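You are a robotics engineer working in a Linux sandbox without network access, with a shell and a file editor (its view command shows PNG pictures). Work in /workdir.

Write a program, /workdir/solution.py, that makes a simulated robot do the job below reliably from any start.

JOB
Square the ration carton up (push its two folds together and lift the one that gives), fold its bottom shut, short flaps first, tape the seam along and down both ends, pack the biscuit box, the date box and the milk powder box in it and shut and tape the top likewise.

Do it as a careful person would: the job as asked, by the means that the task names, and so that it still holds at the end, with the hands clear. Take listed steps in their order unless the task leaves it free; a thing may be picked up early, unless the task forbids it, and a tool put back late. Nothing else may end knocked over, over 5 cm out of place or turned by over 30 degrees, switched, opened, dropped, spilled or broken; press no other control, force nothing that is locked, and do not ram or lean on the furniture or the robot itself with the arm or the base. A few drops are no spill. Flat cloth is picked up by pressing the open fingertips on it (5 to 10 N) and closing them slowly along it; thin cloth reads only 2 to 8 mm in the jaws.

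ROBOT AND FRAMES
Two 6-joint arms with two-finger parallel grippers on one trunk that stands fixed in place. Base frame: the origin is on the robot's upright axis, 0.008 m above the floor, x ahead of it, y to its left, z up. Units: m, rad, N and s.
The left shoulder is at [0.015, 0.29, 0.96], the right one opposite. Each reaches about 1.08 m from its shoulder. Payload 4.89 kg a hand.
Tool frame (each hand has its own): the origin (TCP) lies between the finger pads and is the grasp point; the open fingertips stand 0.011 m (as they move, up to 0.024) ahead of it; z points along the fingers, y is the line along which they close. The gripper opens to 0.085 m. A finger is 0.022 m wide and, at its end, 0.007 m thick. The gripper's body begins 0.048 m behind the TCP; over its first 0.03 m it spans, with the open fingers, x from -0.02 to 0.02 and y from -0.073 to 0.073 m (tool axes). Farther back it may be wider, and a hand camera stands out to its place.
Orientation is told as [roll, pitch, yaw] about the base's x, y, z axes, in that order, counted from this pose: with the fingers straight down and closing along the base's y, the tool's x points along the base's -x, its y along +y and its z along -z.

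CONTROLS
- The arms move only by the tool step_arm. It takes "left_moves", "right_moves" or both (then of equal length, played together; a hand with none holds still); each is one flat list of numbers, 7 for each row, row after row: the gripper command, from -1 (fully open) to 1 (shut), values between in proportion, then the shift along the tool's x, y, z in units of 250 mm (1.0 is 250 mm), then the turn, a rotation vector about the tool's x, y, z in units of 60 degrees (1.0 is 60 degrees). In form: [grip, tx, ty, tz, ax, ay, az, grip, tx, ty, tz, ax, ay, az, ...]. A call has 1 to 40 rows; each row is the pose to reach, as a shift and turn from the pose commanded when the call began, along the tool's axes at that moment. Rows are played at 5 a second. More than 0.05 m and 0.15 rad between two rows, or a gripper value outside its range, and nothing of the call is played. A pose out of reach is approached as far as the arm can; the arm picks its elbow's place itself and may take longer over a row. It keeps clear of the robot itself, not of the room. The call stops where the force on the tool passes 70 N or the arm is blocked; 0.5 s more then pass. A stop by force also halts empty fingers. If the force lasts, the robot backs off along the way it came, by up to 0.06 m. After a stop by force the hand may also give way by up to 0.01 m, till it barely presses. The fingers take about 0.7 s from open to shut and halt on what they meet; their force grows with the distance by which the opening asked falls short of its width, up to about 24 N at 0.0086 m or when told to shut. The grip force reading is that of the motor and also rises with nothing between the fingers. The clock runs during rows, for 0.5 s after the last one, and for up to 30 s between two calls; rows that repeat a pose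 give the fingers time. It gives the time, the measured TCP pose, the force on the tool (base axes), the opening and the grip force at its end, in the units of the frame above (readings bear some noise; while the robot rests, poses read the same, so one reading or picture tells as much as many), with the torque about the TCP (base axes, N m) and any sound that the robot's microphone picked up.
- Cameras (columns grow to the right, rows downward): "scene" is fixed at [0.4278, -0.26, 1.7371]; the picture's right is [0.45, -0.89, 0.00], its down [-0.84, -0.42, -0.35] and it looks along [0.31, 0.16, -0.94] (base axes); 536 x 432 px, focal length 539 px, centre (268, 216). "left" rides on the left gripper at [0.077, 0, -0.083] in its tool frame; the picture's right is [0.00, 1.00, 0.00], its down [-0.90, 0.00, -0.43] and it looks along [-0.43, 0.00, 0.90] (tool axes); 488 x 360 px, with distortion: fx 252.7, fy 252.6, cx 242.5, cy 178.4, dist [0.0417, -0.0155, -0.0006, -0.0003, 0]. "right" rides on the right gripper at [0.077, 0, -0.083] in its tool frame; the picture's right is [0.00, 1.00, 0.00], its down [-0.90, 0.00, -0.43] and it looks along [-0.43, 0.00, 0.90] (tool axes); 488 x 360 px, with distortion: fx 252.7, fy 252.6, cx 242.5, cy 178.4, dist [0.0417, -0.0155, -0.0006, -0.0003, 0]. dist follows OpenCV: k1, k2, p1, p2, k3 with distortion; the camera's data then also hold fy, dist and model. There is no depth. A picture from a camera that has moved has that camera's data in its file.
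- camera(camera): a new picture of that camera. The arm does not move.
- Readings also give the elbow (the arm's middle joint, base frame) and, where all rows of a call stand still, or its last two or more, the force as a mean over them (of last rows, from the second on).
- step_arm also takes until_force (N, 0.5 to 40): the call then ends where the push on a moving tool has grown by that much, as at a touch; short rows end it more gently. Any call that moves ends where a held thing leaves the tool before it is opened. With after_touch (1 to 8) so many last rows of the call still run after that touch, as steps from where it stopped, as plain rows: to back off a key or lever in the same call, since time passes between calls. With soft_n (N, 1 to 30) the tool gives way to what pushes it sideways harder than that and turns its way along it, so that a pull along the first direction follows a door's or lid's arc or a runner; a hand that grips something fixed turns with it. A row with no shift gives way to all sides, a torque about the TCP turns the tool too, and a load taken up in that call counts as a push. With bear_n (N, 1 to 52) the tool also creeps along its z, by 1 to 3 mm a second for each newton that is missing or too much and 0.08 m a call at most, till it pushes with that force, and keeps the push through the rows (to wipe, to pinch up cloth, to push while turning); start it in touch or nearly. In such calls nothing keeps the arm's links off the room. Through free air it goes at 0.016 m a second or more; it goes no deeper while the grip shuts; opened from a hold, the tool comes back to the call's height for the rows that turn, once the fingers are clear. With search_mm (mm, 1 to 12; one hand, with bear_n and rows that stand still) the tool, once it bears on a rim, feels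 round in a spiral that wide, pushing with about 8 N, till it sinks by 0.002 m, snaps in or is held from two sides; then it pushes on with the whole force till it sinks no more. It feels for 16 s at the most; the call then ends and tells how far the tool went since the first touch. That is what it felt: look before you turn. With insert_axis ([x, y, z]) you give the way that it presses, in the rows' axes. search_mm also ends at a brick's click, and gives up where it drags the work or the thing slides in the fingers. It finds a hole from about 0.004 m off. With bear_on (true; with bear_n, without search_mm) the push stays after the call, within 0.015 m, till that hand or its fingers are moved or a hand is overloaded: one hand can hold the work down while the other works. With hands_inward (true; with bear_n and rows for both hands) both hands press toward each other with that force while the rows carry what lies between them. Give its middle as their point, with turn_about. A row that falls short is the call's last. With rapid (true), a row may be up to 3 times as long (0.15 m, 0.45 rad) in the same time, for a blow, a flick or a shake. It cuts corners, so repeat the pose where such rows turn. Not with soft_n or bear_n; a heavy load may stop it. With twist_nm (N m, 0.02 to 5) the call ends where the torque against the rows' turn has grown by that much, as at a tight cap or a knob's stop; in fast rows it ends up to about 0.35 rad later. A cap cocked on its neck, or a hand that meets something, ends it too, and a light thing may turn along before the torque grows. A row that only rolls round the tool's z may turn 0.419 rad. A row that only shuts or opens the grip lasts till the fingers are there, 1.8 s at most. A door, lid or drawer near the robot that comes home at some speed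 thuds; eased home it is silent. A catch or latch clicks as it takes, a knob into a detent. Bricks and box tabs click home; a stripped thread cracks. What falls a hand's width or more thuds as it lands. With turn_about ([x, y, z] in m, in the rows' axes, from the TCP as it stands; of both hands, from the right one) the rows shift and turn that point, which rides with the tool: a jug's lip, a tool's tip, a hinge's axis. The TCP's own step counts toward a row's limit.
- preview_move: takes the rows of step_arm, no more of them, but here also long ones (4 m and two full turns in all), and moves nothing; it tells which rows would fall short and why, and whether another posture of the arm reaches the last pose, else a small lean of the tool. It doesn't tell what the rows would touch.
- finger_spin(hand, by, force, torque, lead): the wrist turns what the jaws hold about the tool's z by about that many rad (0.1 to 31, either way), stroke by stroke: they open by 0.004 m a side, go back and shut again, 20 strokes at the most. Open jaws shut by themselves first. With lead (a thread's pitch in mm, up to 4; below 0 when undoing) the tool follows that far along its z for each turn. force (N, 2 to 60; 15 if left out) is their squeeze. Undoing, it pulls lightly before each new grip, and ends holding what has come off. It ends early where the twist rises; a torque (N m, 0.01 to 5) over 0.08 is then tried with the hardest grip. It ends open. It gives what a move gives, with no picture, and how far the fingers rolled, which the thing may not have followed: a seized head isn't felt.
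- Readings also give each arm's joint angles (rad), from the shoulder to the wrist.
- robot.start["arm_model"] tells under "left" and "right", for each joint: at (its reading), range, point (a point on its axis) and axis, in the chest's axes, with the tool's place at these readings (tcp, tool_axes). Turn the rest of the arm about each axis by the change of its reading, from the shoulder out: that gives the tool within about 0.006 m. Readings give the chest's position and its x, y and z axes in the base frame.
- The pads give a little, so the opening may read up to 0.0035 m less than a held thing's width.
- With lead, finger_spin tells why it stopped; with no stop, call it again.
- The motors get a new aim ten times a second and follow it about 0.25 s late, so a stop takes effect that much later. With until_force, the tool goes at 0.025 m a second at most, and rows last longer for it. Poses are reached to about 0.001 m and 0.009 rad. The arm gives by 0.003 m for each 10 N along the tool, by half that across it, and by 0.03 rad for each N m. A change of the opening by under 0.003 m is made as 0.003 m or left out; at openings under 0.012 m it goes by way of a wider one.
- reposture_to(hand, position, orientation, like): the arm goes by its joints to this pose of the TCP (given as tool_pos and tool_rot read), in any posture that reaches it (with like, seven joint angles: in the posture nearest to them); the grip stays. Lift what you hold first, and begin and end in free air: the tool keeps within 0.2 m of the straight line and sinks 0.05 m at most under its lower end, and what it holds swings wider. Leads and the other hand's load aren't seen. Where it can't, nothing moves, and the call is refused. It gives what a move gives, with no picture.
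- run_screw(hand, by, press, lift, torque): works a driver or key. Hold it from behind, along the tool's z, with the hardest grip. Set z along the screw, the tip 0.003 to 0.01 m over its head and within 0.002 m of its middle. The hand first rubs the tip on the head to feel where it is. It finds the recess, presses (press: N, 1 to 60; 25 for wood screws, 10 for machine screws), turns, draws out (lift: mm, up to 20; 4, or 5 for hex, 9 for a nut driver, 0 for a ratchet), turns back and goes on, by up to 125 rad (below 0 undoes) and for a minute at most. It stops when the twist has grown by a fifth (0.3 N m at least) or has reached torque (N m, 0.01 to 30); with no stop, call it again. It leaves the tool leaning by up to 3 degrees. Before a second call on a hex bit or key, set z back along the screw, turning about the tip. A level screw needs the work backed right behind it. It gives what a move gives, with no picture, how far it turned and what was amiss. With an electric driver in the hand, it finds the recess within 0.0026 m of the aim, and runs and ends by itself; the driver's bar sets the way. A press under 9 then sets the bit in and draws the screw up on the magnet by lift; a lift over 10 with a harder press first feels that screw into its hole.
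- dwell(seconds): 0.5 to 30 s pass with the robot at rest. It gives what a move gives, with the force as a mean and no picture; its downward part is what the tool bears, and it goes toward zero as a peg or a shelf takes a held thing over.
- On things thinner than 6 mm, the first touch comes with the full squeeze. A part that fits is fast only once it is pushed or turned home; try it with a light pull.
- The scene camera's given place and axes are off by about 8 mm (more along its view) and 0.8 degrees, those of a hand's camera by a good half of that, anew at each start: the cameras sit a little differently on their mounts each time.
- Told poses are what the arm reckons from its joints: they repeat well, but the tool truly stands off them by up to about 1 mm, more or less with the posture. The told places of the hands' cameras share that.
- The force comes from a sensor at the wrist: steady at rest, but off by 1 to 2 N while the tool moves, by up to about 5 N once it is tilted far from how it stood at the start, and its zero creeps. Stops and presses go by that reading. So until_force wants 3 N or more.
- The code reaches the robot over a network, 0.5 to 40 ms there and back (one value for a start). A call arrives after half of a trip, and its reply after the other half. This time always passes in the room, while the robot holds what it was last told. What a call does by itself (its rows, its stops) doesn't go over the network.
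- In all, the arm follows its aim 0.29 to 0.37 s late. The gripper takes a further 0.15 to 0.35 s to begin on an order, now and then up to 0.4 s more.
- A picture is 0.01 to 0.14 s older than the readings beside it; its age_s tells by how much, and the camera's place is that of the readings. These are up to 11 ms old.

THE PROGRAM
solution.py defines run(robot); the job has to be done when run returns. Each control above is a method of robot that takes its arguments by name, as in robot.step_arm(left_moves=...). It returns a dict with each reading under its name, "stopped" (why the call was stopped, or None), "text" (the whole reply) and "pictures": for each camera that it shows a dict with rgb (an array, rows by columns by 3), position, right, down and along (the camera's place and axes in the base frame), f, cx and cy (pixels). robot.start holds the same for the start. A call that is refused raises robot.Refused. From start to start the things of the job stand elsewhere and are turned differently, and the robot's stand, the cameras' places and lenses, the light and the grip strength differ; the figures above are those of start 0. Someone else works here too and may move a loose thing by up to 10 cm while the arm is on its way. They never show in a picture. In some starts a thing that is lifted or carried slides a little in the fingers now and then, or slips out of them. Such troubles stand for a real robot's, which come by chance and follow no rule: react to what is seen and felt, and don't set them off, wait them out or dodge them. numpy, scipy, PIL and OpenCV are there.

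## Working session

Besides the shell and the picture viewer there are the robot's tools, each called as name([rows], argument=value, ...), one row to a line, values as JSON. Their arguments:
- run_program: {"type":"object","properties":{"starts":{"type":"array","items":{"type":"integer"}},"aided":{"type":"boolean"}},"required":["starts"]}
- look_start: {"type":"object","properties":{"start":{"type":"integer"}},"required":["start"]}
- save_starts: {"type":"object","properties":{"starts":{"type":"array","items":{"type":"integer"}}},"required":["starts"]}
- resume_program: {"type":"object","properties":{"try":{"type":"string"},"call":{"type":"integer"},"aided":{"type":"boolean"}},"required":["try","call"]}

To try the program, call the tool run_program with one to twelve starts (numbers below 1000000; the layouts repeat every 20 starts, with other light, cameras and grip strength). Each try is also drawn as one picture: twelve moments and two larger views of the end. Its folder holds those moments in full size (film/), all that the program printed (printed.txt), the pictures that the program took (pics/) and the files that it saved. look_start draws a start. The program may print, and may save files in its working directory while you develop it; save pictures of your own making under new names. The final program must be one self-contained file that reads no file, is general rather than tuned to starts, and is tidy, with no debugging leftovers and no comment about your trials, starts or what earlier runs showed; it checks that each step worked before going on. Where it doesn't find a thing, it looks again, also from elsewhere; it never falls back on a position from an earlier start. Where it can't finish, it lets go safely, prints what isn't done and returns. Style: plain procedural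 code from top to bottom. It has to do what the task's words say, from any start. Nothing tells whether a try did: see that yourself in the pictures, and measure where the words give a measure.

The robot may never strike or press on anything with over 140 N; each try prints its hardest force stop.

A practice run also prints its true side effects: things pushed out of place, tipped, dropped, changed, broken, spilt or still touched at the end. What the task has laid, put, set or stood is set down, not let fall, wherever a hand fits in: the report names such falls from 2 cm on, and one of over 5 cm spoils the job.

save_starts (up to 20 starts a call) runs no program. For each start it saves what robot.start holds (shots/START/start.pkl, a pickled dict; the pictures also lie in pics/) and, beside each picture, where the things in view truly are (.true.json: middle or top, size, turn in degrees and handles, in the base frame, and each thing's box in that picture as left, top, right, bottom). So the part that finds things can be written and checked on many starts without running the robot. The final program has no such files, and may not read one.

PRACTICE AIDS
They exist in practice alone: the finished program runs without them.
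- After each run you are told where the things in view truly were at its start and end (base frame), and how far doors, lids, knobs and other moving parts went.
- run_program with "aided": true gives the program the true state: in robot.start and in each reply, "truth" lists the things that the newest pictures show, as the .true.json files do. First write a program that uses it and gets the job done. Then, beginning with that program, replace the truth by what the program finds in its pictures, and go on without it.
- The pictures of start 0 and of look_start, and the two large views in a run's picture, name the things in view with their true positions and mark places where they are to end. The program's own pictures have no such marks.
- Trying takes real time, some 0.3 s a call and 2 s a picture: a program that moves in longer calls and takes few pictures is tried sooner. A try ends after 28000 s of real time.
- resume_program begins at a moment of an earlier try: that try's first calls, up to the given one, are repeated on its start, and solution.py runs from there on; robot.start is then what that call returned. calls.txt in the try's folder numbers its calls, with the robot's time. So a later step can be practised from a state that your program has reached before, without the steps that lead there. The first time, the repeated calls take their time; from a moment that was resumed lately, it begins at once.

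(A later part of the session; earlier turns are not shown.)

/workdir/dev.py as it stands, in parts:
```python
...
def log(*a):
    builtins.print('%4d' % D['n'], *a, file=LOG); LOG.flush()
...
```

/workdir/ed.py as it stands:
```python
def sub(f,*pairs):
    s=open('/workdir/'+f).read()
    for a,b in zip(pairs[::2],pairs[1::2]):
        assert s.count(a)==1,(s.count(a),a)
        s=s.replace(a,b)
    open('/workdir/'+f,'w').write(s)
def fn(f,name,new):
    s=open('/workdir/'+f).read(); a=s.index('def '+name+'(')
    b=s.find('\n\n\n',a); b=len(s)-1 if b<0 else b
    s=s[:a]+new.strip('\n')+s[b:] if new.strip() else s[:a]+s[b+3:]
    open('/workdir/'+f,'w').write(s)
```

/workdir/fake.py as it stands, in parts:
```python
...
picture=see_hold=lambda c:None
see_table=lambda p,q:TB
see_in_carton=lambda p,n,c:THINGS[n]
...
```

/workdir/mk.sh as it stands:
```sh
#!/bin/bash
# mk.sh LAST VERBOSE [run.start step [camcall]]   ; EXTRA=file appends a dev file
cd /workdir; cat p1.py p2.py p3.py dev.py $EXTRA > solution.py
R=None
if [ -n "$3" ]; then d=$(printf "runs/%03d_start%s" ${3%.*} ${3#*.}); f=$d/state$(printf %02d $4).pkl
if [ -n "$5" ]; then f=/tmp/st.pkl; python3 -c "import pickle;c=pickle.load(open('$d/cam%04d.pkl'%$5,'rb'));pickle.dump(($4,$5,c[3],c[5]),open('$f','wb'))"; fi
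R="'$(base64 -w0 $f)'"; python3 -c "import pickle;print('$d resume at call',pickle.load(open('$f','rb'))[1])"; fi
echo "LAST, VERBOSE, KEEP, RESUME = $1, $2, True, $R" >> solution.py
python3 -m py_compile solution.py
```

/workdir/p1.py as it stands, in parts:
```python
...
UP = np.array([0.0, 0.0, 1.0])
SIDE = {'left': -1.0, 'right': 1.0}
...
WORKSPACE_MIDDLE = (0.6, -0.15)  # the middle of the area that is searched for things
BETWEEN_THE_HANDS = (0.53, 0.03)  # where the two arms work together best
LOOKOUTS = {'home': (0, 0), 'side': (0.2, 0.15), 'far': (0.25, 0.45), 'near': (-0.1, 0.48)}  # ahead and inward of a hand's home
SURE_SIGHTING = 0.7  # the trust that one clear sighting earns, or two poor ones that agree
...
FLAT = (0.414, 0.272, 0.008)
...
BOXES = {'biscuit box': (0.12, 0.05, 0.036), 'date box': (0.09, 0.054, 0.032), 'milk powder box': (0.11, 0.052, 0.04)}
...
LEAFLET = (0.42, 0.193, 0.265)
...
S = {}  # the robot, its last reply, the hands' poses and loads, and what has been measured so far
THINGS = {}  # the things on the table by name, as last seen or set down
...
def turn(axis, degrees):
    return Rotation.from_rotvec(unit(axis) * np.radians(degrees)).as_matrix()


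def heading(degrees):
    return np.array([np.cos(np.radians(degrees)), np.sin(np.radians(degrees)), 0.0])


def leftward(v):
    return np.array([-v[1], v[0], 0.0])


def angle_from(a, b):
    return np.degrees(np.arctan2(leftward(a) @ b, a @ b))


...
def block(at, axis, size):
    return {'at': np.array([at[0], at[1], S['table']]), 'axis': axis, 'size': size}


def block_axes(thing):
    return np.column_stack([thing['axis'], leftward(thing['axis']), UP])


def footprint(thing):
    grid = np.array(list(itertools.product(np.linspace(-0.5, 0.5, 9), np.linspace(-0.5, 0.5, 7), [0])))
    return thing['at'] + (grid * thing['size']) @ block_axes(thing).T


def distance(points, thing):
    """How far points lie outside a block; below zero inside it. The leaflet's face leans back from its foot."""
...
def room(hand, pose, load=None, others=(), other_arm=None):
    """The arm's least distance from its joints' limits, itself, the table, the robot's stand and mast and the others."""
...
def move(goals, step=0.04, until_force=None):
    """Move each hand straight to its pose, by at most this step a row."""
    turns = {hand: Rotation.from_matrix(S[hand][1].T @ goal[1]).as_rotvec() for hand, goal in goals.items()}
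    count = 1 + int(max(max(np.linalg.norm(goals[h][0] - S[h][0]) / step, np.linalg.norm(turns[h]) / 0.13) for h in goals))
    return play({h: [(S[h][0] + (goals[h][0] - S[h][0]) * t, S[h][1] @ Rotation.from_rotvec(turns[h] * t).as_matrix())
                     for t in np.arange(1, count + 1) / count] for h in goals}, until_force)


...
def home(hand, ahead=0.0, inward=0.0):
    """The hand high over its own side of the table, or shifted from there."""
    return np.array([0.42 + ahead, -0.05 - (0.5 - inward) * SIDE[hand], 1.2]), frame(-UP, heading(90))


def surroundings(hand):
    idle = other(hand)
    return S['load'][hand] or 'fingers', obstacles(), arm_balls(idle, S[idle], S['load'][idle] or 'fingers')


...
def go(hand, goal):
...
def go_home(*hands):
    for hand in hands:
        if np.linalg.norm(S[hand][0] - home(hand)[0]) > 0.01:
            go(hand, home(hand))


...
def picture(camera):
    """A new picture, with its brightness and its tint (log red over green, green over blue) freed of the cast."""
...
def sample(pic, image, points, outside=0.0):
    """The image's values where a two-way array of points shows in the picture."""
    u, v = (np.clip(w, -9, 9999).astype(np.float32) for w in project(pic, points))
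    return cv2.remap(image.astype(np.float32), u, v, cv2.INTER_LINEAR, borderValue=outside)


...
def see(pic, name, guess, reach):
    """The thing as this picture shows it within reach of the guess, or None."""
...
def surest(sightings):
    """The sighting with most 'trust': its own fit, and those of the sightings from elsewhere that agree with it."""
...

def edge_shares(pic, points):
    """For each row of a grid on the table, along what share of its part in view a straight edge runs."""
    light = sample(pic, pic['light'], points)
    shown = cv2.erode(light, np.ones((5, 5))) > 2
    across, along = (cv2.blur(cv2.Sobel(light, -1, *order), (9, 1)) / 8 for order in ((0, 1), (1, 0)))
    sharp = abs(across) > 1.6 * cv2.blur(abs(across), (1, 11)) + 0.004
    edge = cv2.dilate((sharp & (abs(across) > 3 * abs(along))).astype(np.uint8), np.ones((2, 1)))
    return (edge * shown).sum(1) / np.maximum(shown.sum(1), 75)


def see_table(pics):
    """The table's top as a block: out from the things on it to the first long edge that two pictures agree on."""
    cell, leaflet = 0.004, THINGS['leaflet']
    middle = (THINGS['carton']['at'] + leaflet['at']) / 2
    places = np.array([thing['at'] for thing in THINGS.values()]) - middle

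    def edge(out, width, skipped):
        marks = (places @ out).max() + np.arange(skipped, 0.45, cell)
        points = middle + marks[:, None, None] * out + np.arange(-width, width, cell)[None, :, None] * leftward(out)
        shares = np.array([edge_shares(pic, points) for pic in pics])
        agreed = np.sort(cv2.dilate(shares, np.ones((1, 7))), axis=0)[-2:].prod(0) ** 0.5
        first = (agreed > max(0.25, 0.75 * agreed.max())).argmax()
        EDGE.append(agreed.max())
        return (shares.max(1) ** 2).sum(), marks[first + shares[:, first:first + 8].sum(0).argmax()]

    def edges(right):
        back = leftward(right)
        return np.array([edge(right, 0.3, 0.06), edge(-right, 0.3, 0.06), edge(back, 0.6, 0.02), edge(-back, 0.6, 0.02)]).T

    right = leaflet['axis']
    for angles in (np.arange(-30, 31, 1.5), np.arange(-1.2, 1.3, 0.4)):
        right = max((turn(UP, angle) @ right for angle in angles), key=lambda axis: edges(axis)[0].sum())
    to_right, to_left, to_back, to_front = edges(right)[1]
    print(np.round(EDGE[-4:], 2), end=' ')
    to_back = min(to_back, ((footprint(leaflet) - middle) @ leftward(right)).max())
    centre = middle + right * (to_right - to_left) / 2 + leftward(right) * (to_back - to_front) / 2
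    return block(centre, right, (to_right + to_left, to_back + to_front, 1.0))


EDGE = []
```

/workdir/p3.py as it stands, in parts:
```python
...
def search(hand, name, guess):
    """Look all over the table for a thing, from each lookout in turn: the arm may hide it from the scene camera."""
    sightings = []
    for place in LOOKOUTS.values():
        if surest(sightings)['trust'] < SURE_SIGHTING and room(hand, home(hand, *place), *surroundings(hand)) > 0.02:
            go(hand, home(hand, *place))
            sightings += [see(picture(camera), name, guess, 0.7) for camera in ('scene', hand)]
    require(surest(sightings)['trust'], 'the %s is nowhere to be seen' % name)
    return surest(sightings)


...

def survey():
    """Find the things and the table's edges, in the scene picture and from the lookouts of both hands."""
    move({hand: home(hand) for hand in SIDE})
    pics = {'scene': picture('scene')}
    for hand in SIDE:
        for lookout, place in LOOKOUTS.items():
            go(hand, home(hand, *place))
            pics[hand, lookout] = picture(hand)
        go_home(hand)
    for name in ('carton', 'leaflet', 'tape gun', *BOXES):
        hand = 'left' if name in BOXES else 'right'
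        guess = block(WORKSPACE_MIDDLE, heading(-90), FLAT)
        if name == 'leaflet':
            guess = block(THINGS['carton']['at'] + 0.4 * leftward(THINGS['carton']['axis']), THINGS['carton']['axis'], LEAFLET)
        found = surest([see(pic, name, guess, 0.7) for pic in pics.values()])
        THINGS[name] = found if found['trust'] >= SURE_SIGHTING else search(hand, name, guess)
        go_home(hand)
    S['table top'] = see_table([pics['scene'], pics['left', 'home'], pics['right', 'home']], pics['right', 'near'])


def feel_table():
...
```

View /workdir/v/a.png

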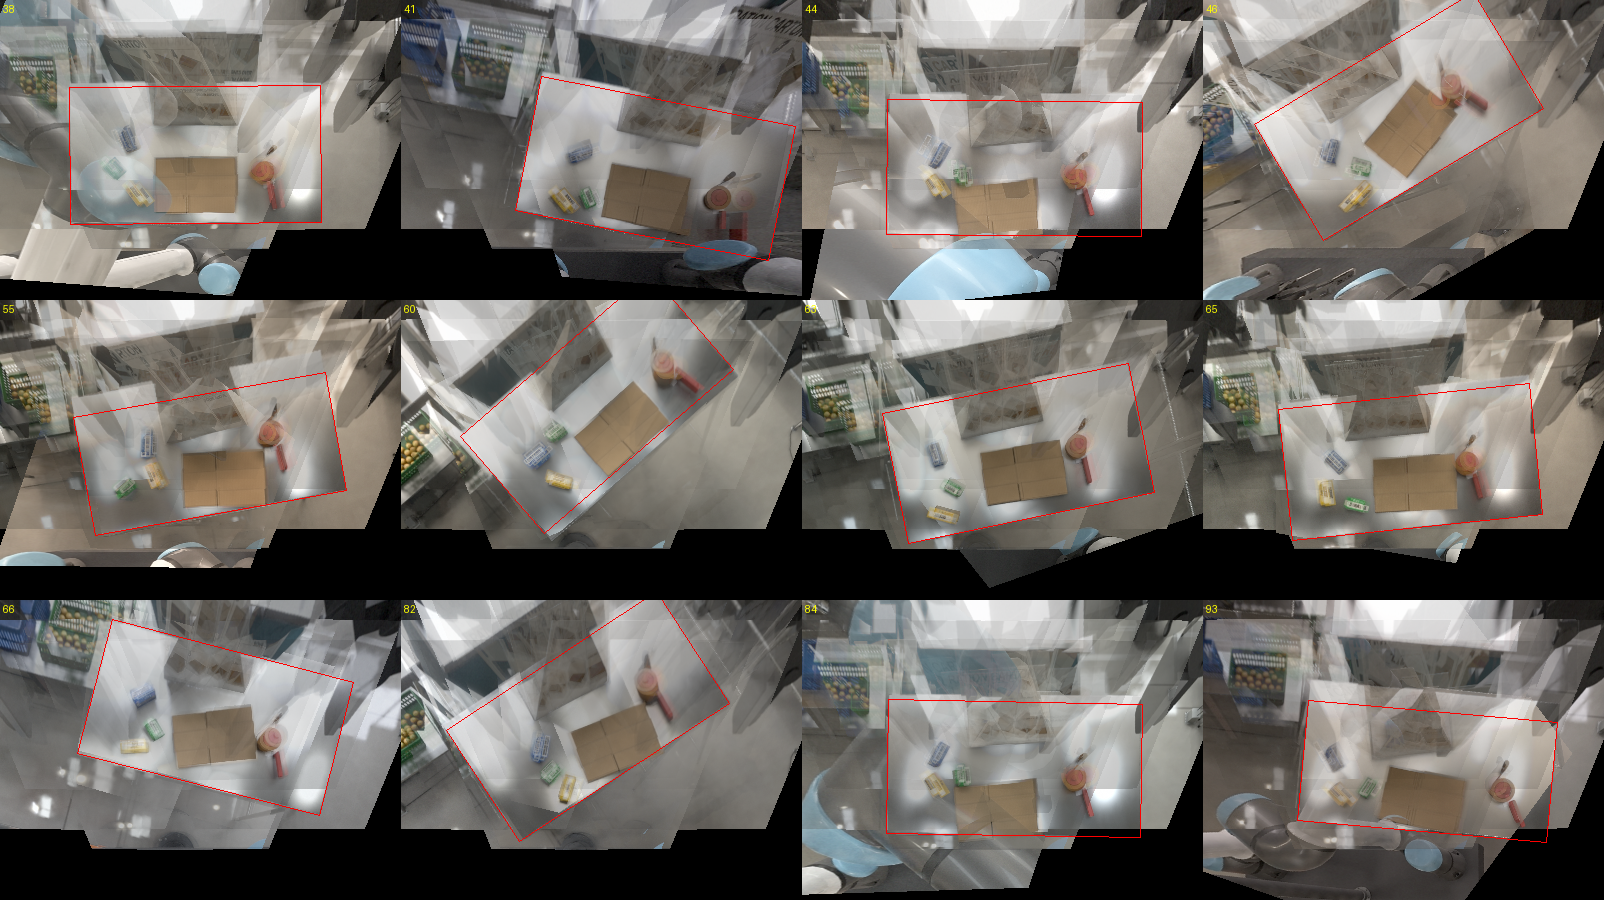

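```bash
cd /workdir && sed -n 112,145p p1.py && grep "tape gun" runs/082_start41/log.txt && cat > e.py <<'EOF'
from ed import *
sub('p1.py', '\n\nEDGE = []\n', '')
fn('p1.py', 'edge_shares', '''
def edge_shares(pic, points, bare):
    """For each row of a grid on the table, along what share of its bare part in view a straight edge runs."""
    light = sample(pic, pic['light'], points)
    shown = bare & (cv2.erode(sample(pic, np.ones_like(pic['light']), points), np.ones((5, 5))) > 0.99)
    across, along = (cv2.blur(cv2.Sobel(light, -1, *order), (9, 1)) / 8 for order in ((0, 1), (1, 0)))
    sharp = abs(across) > 1.6 * cv2.blur(abs(across), (1, 11)) + 0.004
    edge = cv2.dilate((sharp & (abs(across) > 3 * abs(along))).astype(np.uint8), np.ones((2, 1)))
    return (edge * shown).sum(1) / np.maximum(shown.sum(1), 75)
''')
fn('p1.py', 'see_table', '''
def see_table(pics):
    """The table's top as a block: out to the first long edge that two pictures agree on, or else just past the things."""
    cell, carton, leaflet = 0.004, THINGS['carton'], THINGS['leaflet']
    middle = (carton['at'] + leaflet['at']) / 2
    places = np.array([thing['at'] for thing in THINGS.values()]) - middle

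    def edge(out, width, skipped):
        marks = (places @ out).max() + np.arange(skipped, 0.45, cell)
        points = middle + marks[:, None, None] * out + np.arange(-width, width, cell)[None, :, None] * leftward(out)
        bare = distance(points, carton) > 0.025
        shares = np.array([edge_shares(pic, points, bare) for pic in pics])
        agreed = np.sort(cv2.dilate(shares, np.ones((1, 7))), axis=0)[-2:].prod(0) ** 0.5
        first = (agreed > max(0.25, 0.75 * agreed.max())).argmax()
        return (shares.max(1) ** 2).sum(), marks[first + shares[:, first:first + 8].sum(0).argmax()]

    def edges(right):
        back = leftward(right)
        return np.array([edge(right, 0.3, 0.06), edge(-right, 0.3, 0.06), edge(back, 0.6, 0.02), edge(-back, 0.6, 0.02)]).T

    right = leaflet['axis']
    for angles in (np.arange(-30, 31, 1.0), np.arange(-0.8, 0.9, 0.2)):
        right = max((turn(UP, angle) @ right for angle in angles), key=lambda axis: edges(axis)[0].sum())
    to_right, to_left, to_back, to_front = edges(right)[1]
    to_back = min(to_back, ((footprint(leaflet) - middle) @ leftward(right)).max())
    centre = middle + right * (to_right - to_left) / 2 + leftward(right) * (to_back - to_front) / 2
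    return block(centre, right, (to_right + to_left, to_back + to_front, 1.0))
''')
fn('p3.py', 'survey', '''
def survey():
    """Find the things and the table's edges, in the scene picture and from the lookouts of both hands."""
    move({hand: home(hand) for hand in SIDE})
    pics = [picture('scene')]
    for hand in SIDE:
        for lookout in LOOKOUTS:
            go(hand, home(hand, *lookout))
            pics.append(picture(hand))
        go_home(hand)
    for name in ('carton', 'leaflet', 'tape gun', *BOXES):
        hand = 'left' if name in BOXES else 'right'
        guess = block(WORKSPACE_MIDDLE, heading(-90), FLAT)
        if name == 'leaflet':
            guess = block(THINGS['carton']['at'] + 0.4 * leftward(THINGS['carton']['axis']), THINGS['carton']['axis'], LEAFLET)
        found = surest([see(pic, name, guess, 0.7) for pic in pics])
        THINGS[name] = found if found['trust'] >= SURE_SIGHTING else search(hand, name, guess)
        go_home(hand)
    S['table top'] = see_table(pics)
''')
sub('p3.py', '''    for place in LOOKOUTS.values():
        if surest(sightings)['trust'] < SURE_SIGHTING and room(hand, home(hand, *place), *surroundings(hand)) > 0.02:
            go(hand, home(hand, *place))
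''', '''    for pose in (home(hand, *lookout) for lookout in LOOKOUTS):
        if surest(sightings)['trust'] < SURE_SIGHTING and room(hand, pose, *surroundings(hand)) > 0.02:
            go(hand, pose)
''')
sub('p1.py', "LOOKOUTS = {'home': (0, 0), 'side': (0.2, 0.15), 'far': (0.25, 0.45), 'near': (-0.1, 0.48)}  # ahead and inward of a hand's home",
 "LOOKOUTS = ((0, 0), (0.2, 0.15), (0.25, 0.45), (-0.1, 0.48))  # where a hand overlooks the table: ahead and inward of its home")
EOF
python3 e.py && tail -c 300 p1.py && python3 t38.py '082*' 2>/dev/null
```

```text
def block(at, axis, size):
    return {'at': np.array([at[0], at[1], S['table']]), 'axis': axis, 'size': size}


def block_axes(thing):
    return np.column_stack([thing['axis'], leftward(thing['axis']), UP])


def footprint(thing):
    grid = np.array(list(itertools.product(np.linspace(-0.5, 0.5, 9), np.linspace(-0.5, 0.5, 7), [0])))
    return thing['at'] + (grid * thing['size']) @ block_axes(thing).T


def distance(points, thing):
    """How far points lie outside a block; below zero inside it. The leaflet's face leans back from its foot."""
    local = (points - thing['at']) @ block_axes(thing)
    length, width, height = thing['size']
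    beyond = np.stack([abs(local[..., 0]) - length / 2, abs(local[..., 1]) - width / 2, local[..., 2] - height], -1)
    outside = np.linalg.norm(np.maximum(beyond, 0), axis=-1) + np.minimum(beyond.max(-1), 0)
    if thing['size'] == LEAFLET:
        return np.maximum(outside, 0.5 * local[..., 2] - 0.866 * (local[..., 1] + width / 2))
    return outside


def obstacles(*left_out):
    return [thing for name, thing in THINGS.items() if name not in (*left_out, *S['load'].values())]


def in_carton(thing):
    return thing['at'][2] > S['table'] + HALF_BOARD


  20 see tape gun [ 0.361 -0.756] heel0 1 h0.058 fit 0.81  tilt None
  20 see tape gun None  tilt None
  20 see tape gun None  tilt None
  20 see tape gun None  tilt None
  20 see tape gun None  tilt None
  20 see tape gun [ 0.373 -0.726] heel0 -2 h0.058 fit 0.80  tilt None
  20 see tape gun None  tilt None
  20 see tape gun None  tilt None
  20 see tape gun None  tilt None
 to_back, to_front = edges(right)[1]
    to_back = min(to_back, ((footprint(leaflet) - middle) @ leftward(right)).max())
    centre = middle + right * (to_right - to_left) / 2 + leftward(right) * (to_back - to_front) / 2
    return block(centre, right, (to_right + to_left, to_back + to_front, 1.0))
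38  -91 L0.65 R0.60 F0.31 B0.37 len 1.26 |  -90 L0.65 R0.60 F0.31 B0.37 len 1.25 leaflet -90 cpu 3.4 trust [3.1, 4.1, 2.2, 2.1, 3.3, 1.8]
41 -101 L0.37 R0.89 F0.33 B0.36 len 1.26 | -101 L0.38 R0.92 F0.33 B0.36 len 1.29 leaflet -100 cpu 3.5 trust [2.8, 4.0, 1.5, 2.6, 2.5, 4.0]
44  -90 L0.57 R0.69 F0.37 B0.30 len 1.26 |  -91 L0.58 R0.70 F0.38 B0.30 len 1.28 leaflet -85 cpu 3.7 trust [0.8, 3.9, 1.5, 2.1, 3.0, 3.6]
46  -59 L0.54 R0.73 F0.14 B0.54 len 1.27 |  -59 L0.55 R0.73 F0.14 B0.54 len 1.28 leaflet -58 cpu 3.6 trust [5.0, 2.9, 3.6, 2.0, 4.0, 3.3]
55  -80 L0.58 R0.69 F0.27 B0.32 len 1.27 |  -80 L0.58 R0.69 F0.28 B0.32 len 1.28 leaflet -76 cpu 3.7 trust [3.4, 2.9, 4.4, 3.3, 2.6, 4.3]
60  -49 L0.45 R0.80 F0.13 B0.55 len 1.24 |  -49 L0.45 R0.80 F0.13 B0.55 len 1.25 leaflet -48 cpu 3.7 trust [4.8, 2.4, 2.7, 1.8, 3.7, 4.2]
63  -78 L0.55 R0.71 F0.30 B0.35 len 1.26 |  -78 L0.54 R0.71 F0.31 B0.35 len 1.25 leaflet -76 cpu 3.4 trust [3.7, 5.2, 4.1, 1.5, 2.9, 4.1]
65  -85 L0.60 R0.66 F0.34 B0.32 len 1.26 |  -84 L0.59 R0.67 F0.34 B0.32 len 1.26 leaflet -84 cpu 3.4 trust [3.0, 5.1, 3.6, 2.6, 2.9, 3.5]
66 -105 L0.62 R0.64 F0.11 B0.58 len 1.26 | -104 L0.60 R0.64 F0.12 B0.57 len 1.25 leaflet -102 cpu 3.5 trust [4.6, 3.3, 3.8, 2.6, 4.5, 3.4]
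82  -56 L0.55 R0.68 F0.12 B0.55 len 1.23 |  -56 L0.57 R0.70 F0.11 B0.55 len 1.26 leaflet -62 cpu 3.5 trust [4.5, 3.7, 2.3, 2.0, 4.5, 4.6]
84  -91 L0.57 R0.69 F0.38 B0.29 len 1.26 |  -91 L0.57 R0.70 F0.37 B0.29 len 1.27 leaflet -86 cpu 3.7 trust [0.8, 4.6, 2.0, 2.0, 3.4, 3.5]
93  -97 L0.50 R0.75 F0.33 B0.26 len 1.24 |  -95 L0.50 R0.75 F0.35 B0.26 len 1.25 leaflet -84 cpu 3.7 trust [2.6, 4.0, 1.6, 1.7, 2.2, 1.9]
```

```bash
cd /workdir && sed -i 's/see_table=lambda p,q/see_table=lambda p/; s/see_table = lambda p, q/see_table = lambda p/' fake.py; cat >> dev.py <<'EOF'
_see_table = see_table
def see_table(p):
    t = _see_table(p); c = (t['at'] - [0.6, -0.15, 0]) @ block_axes(t); L, W, _ = t['size']
    log('TABLE %4.0f L%.2f R%.2f F%.2f B%.2f len %.2f' % (angle_from(heading(0), t['axis']), L / 2 - c[0], L / 2 + c[0], W / 2 - c[1], W / 2 + c[1], L), [round(float(x['trust']), 1) for x in THINGS.values()], 'cam', p[0]['position']); return t
EOF
./mk.sh 99 1 && awk 'length > 130 {print FILENAME": "FNR}' p1.py p2.py p3.py
```

```text
(no output)
```

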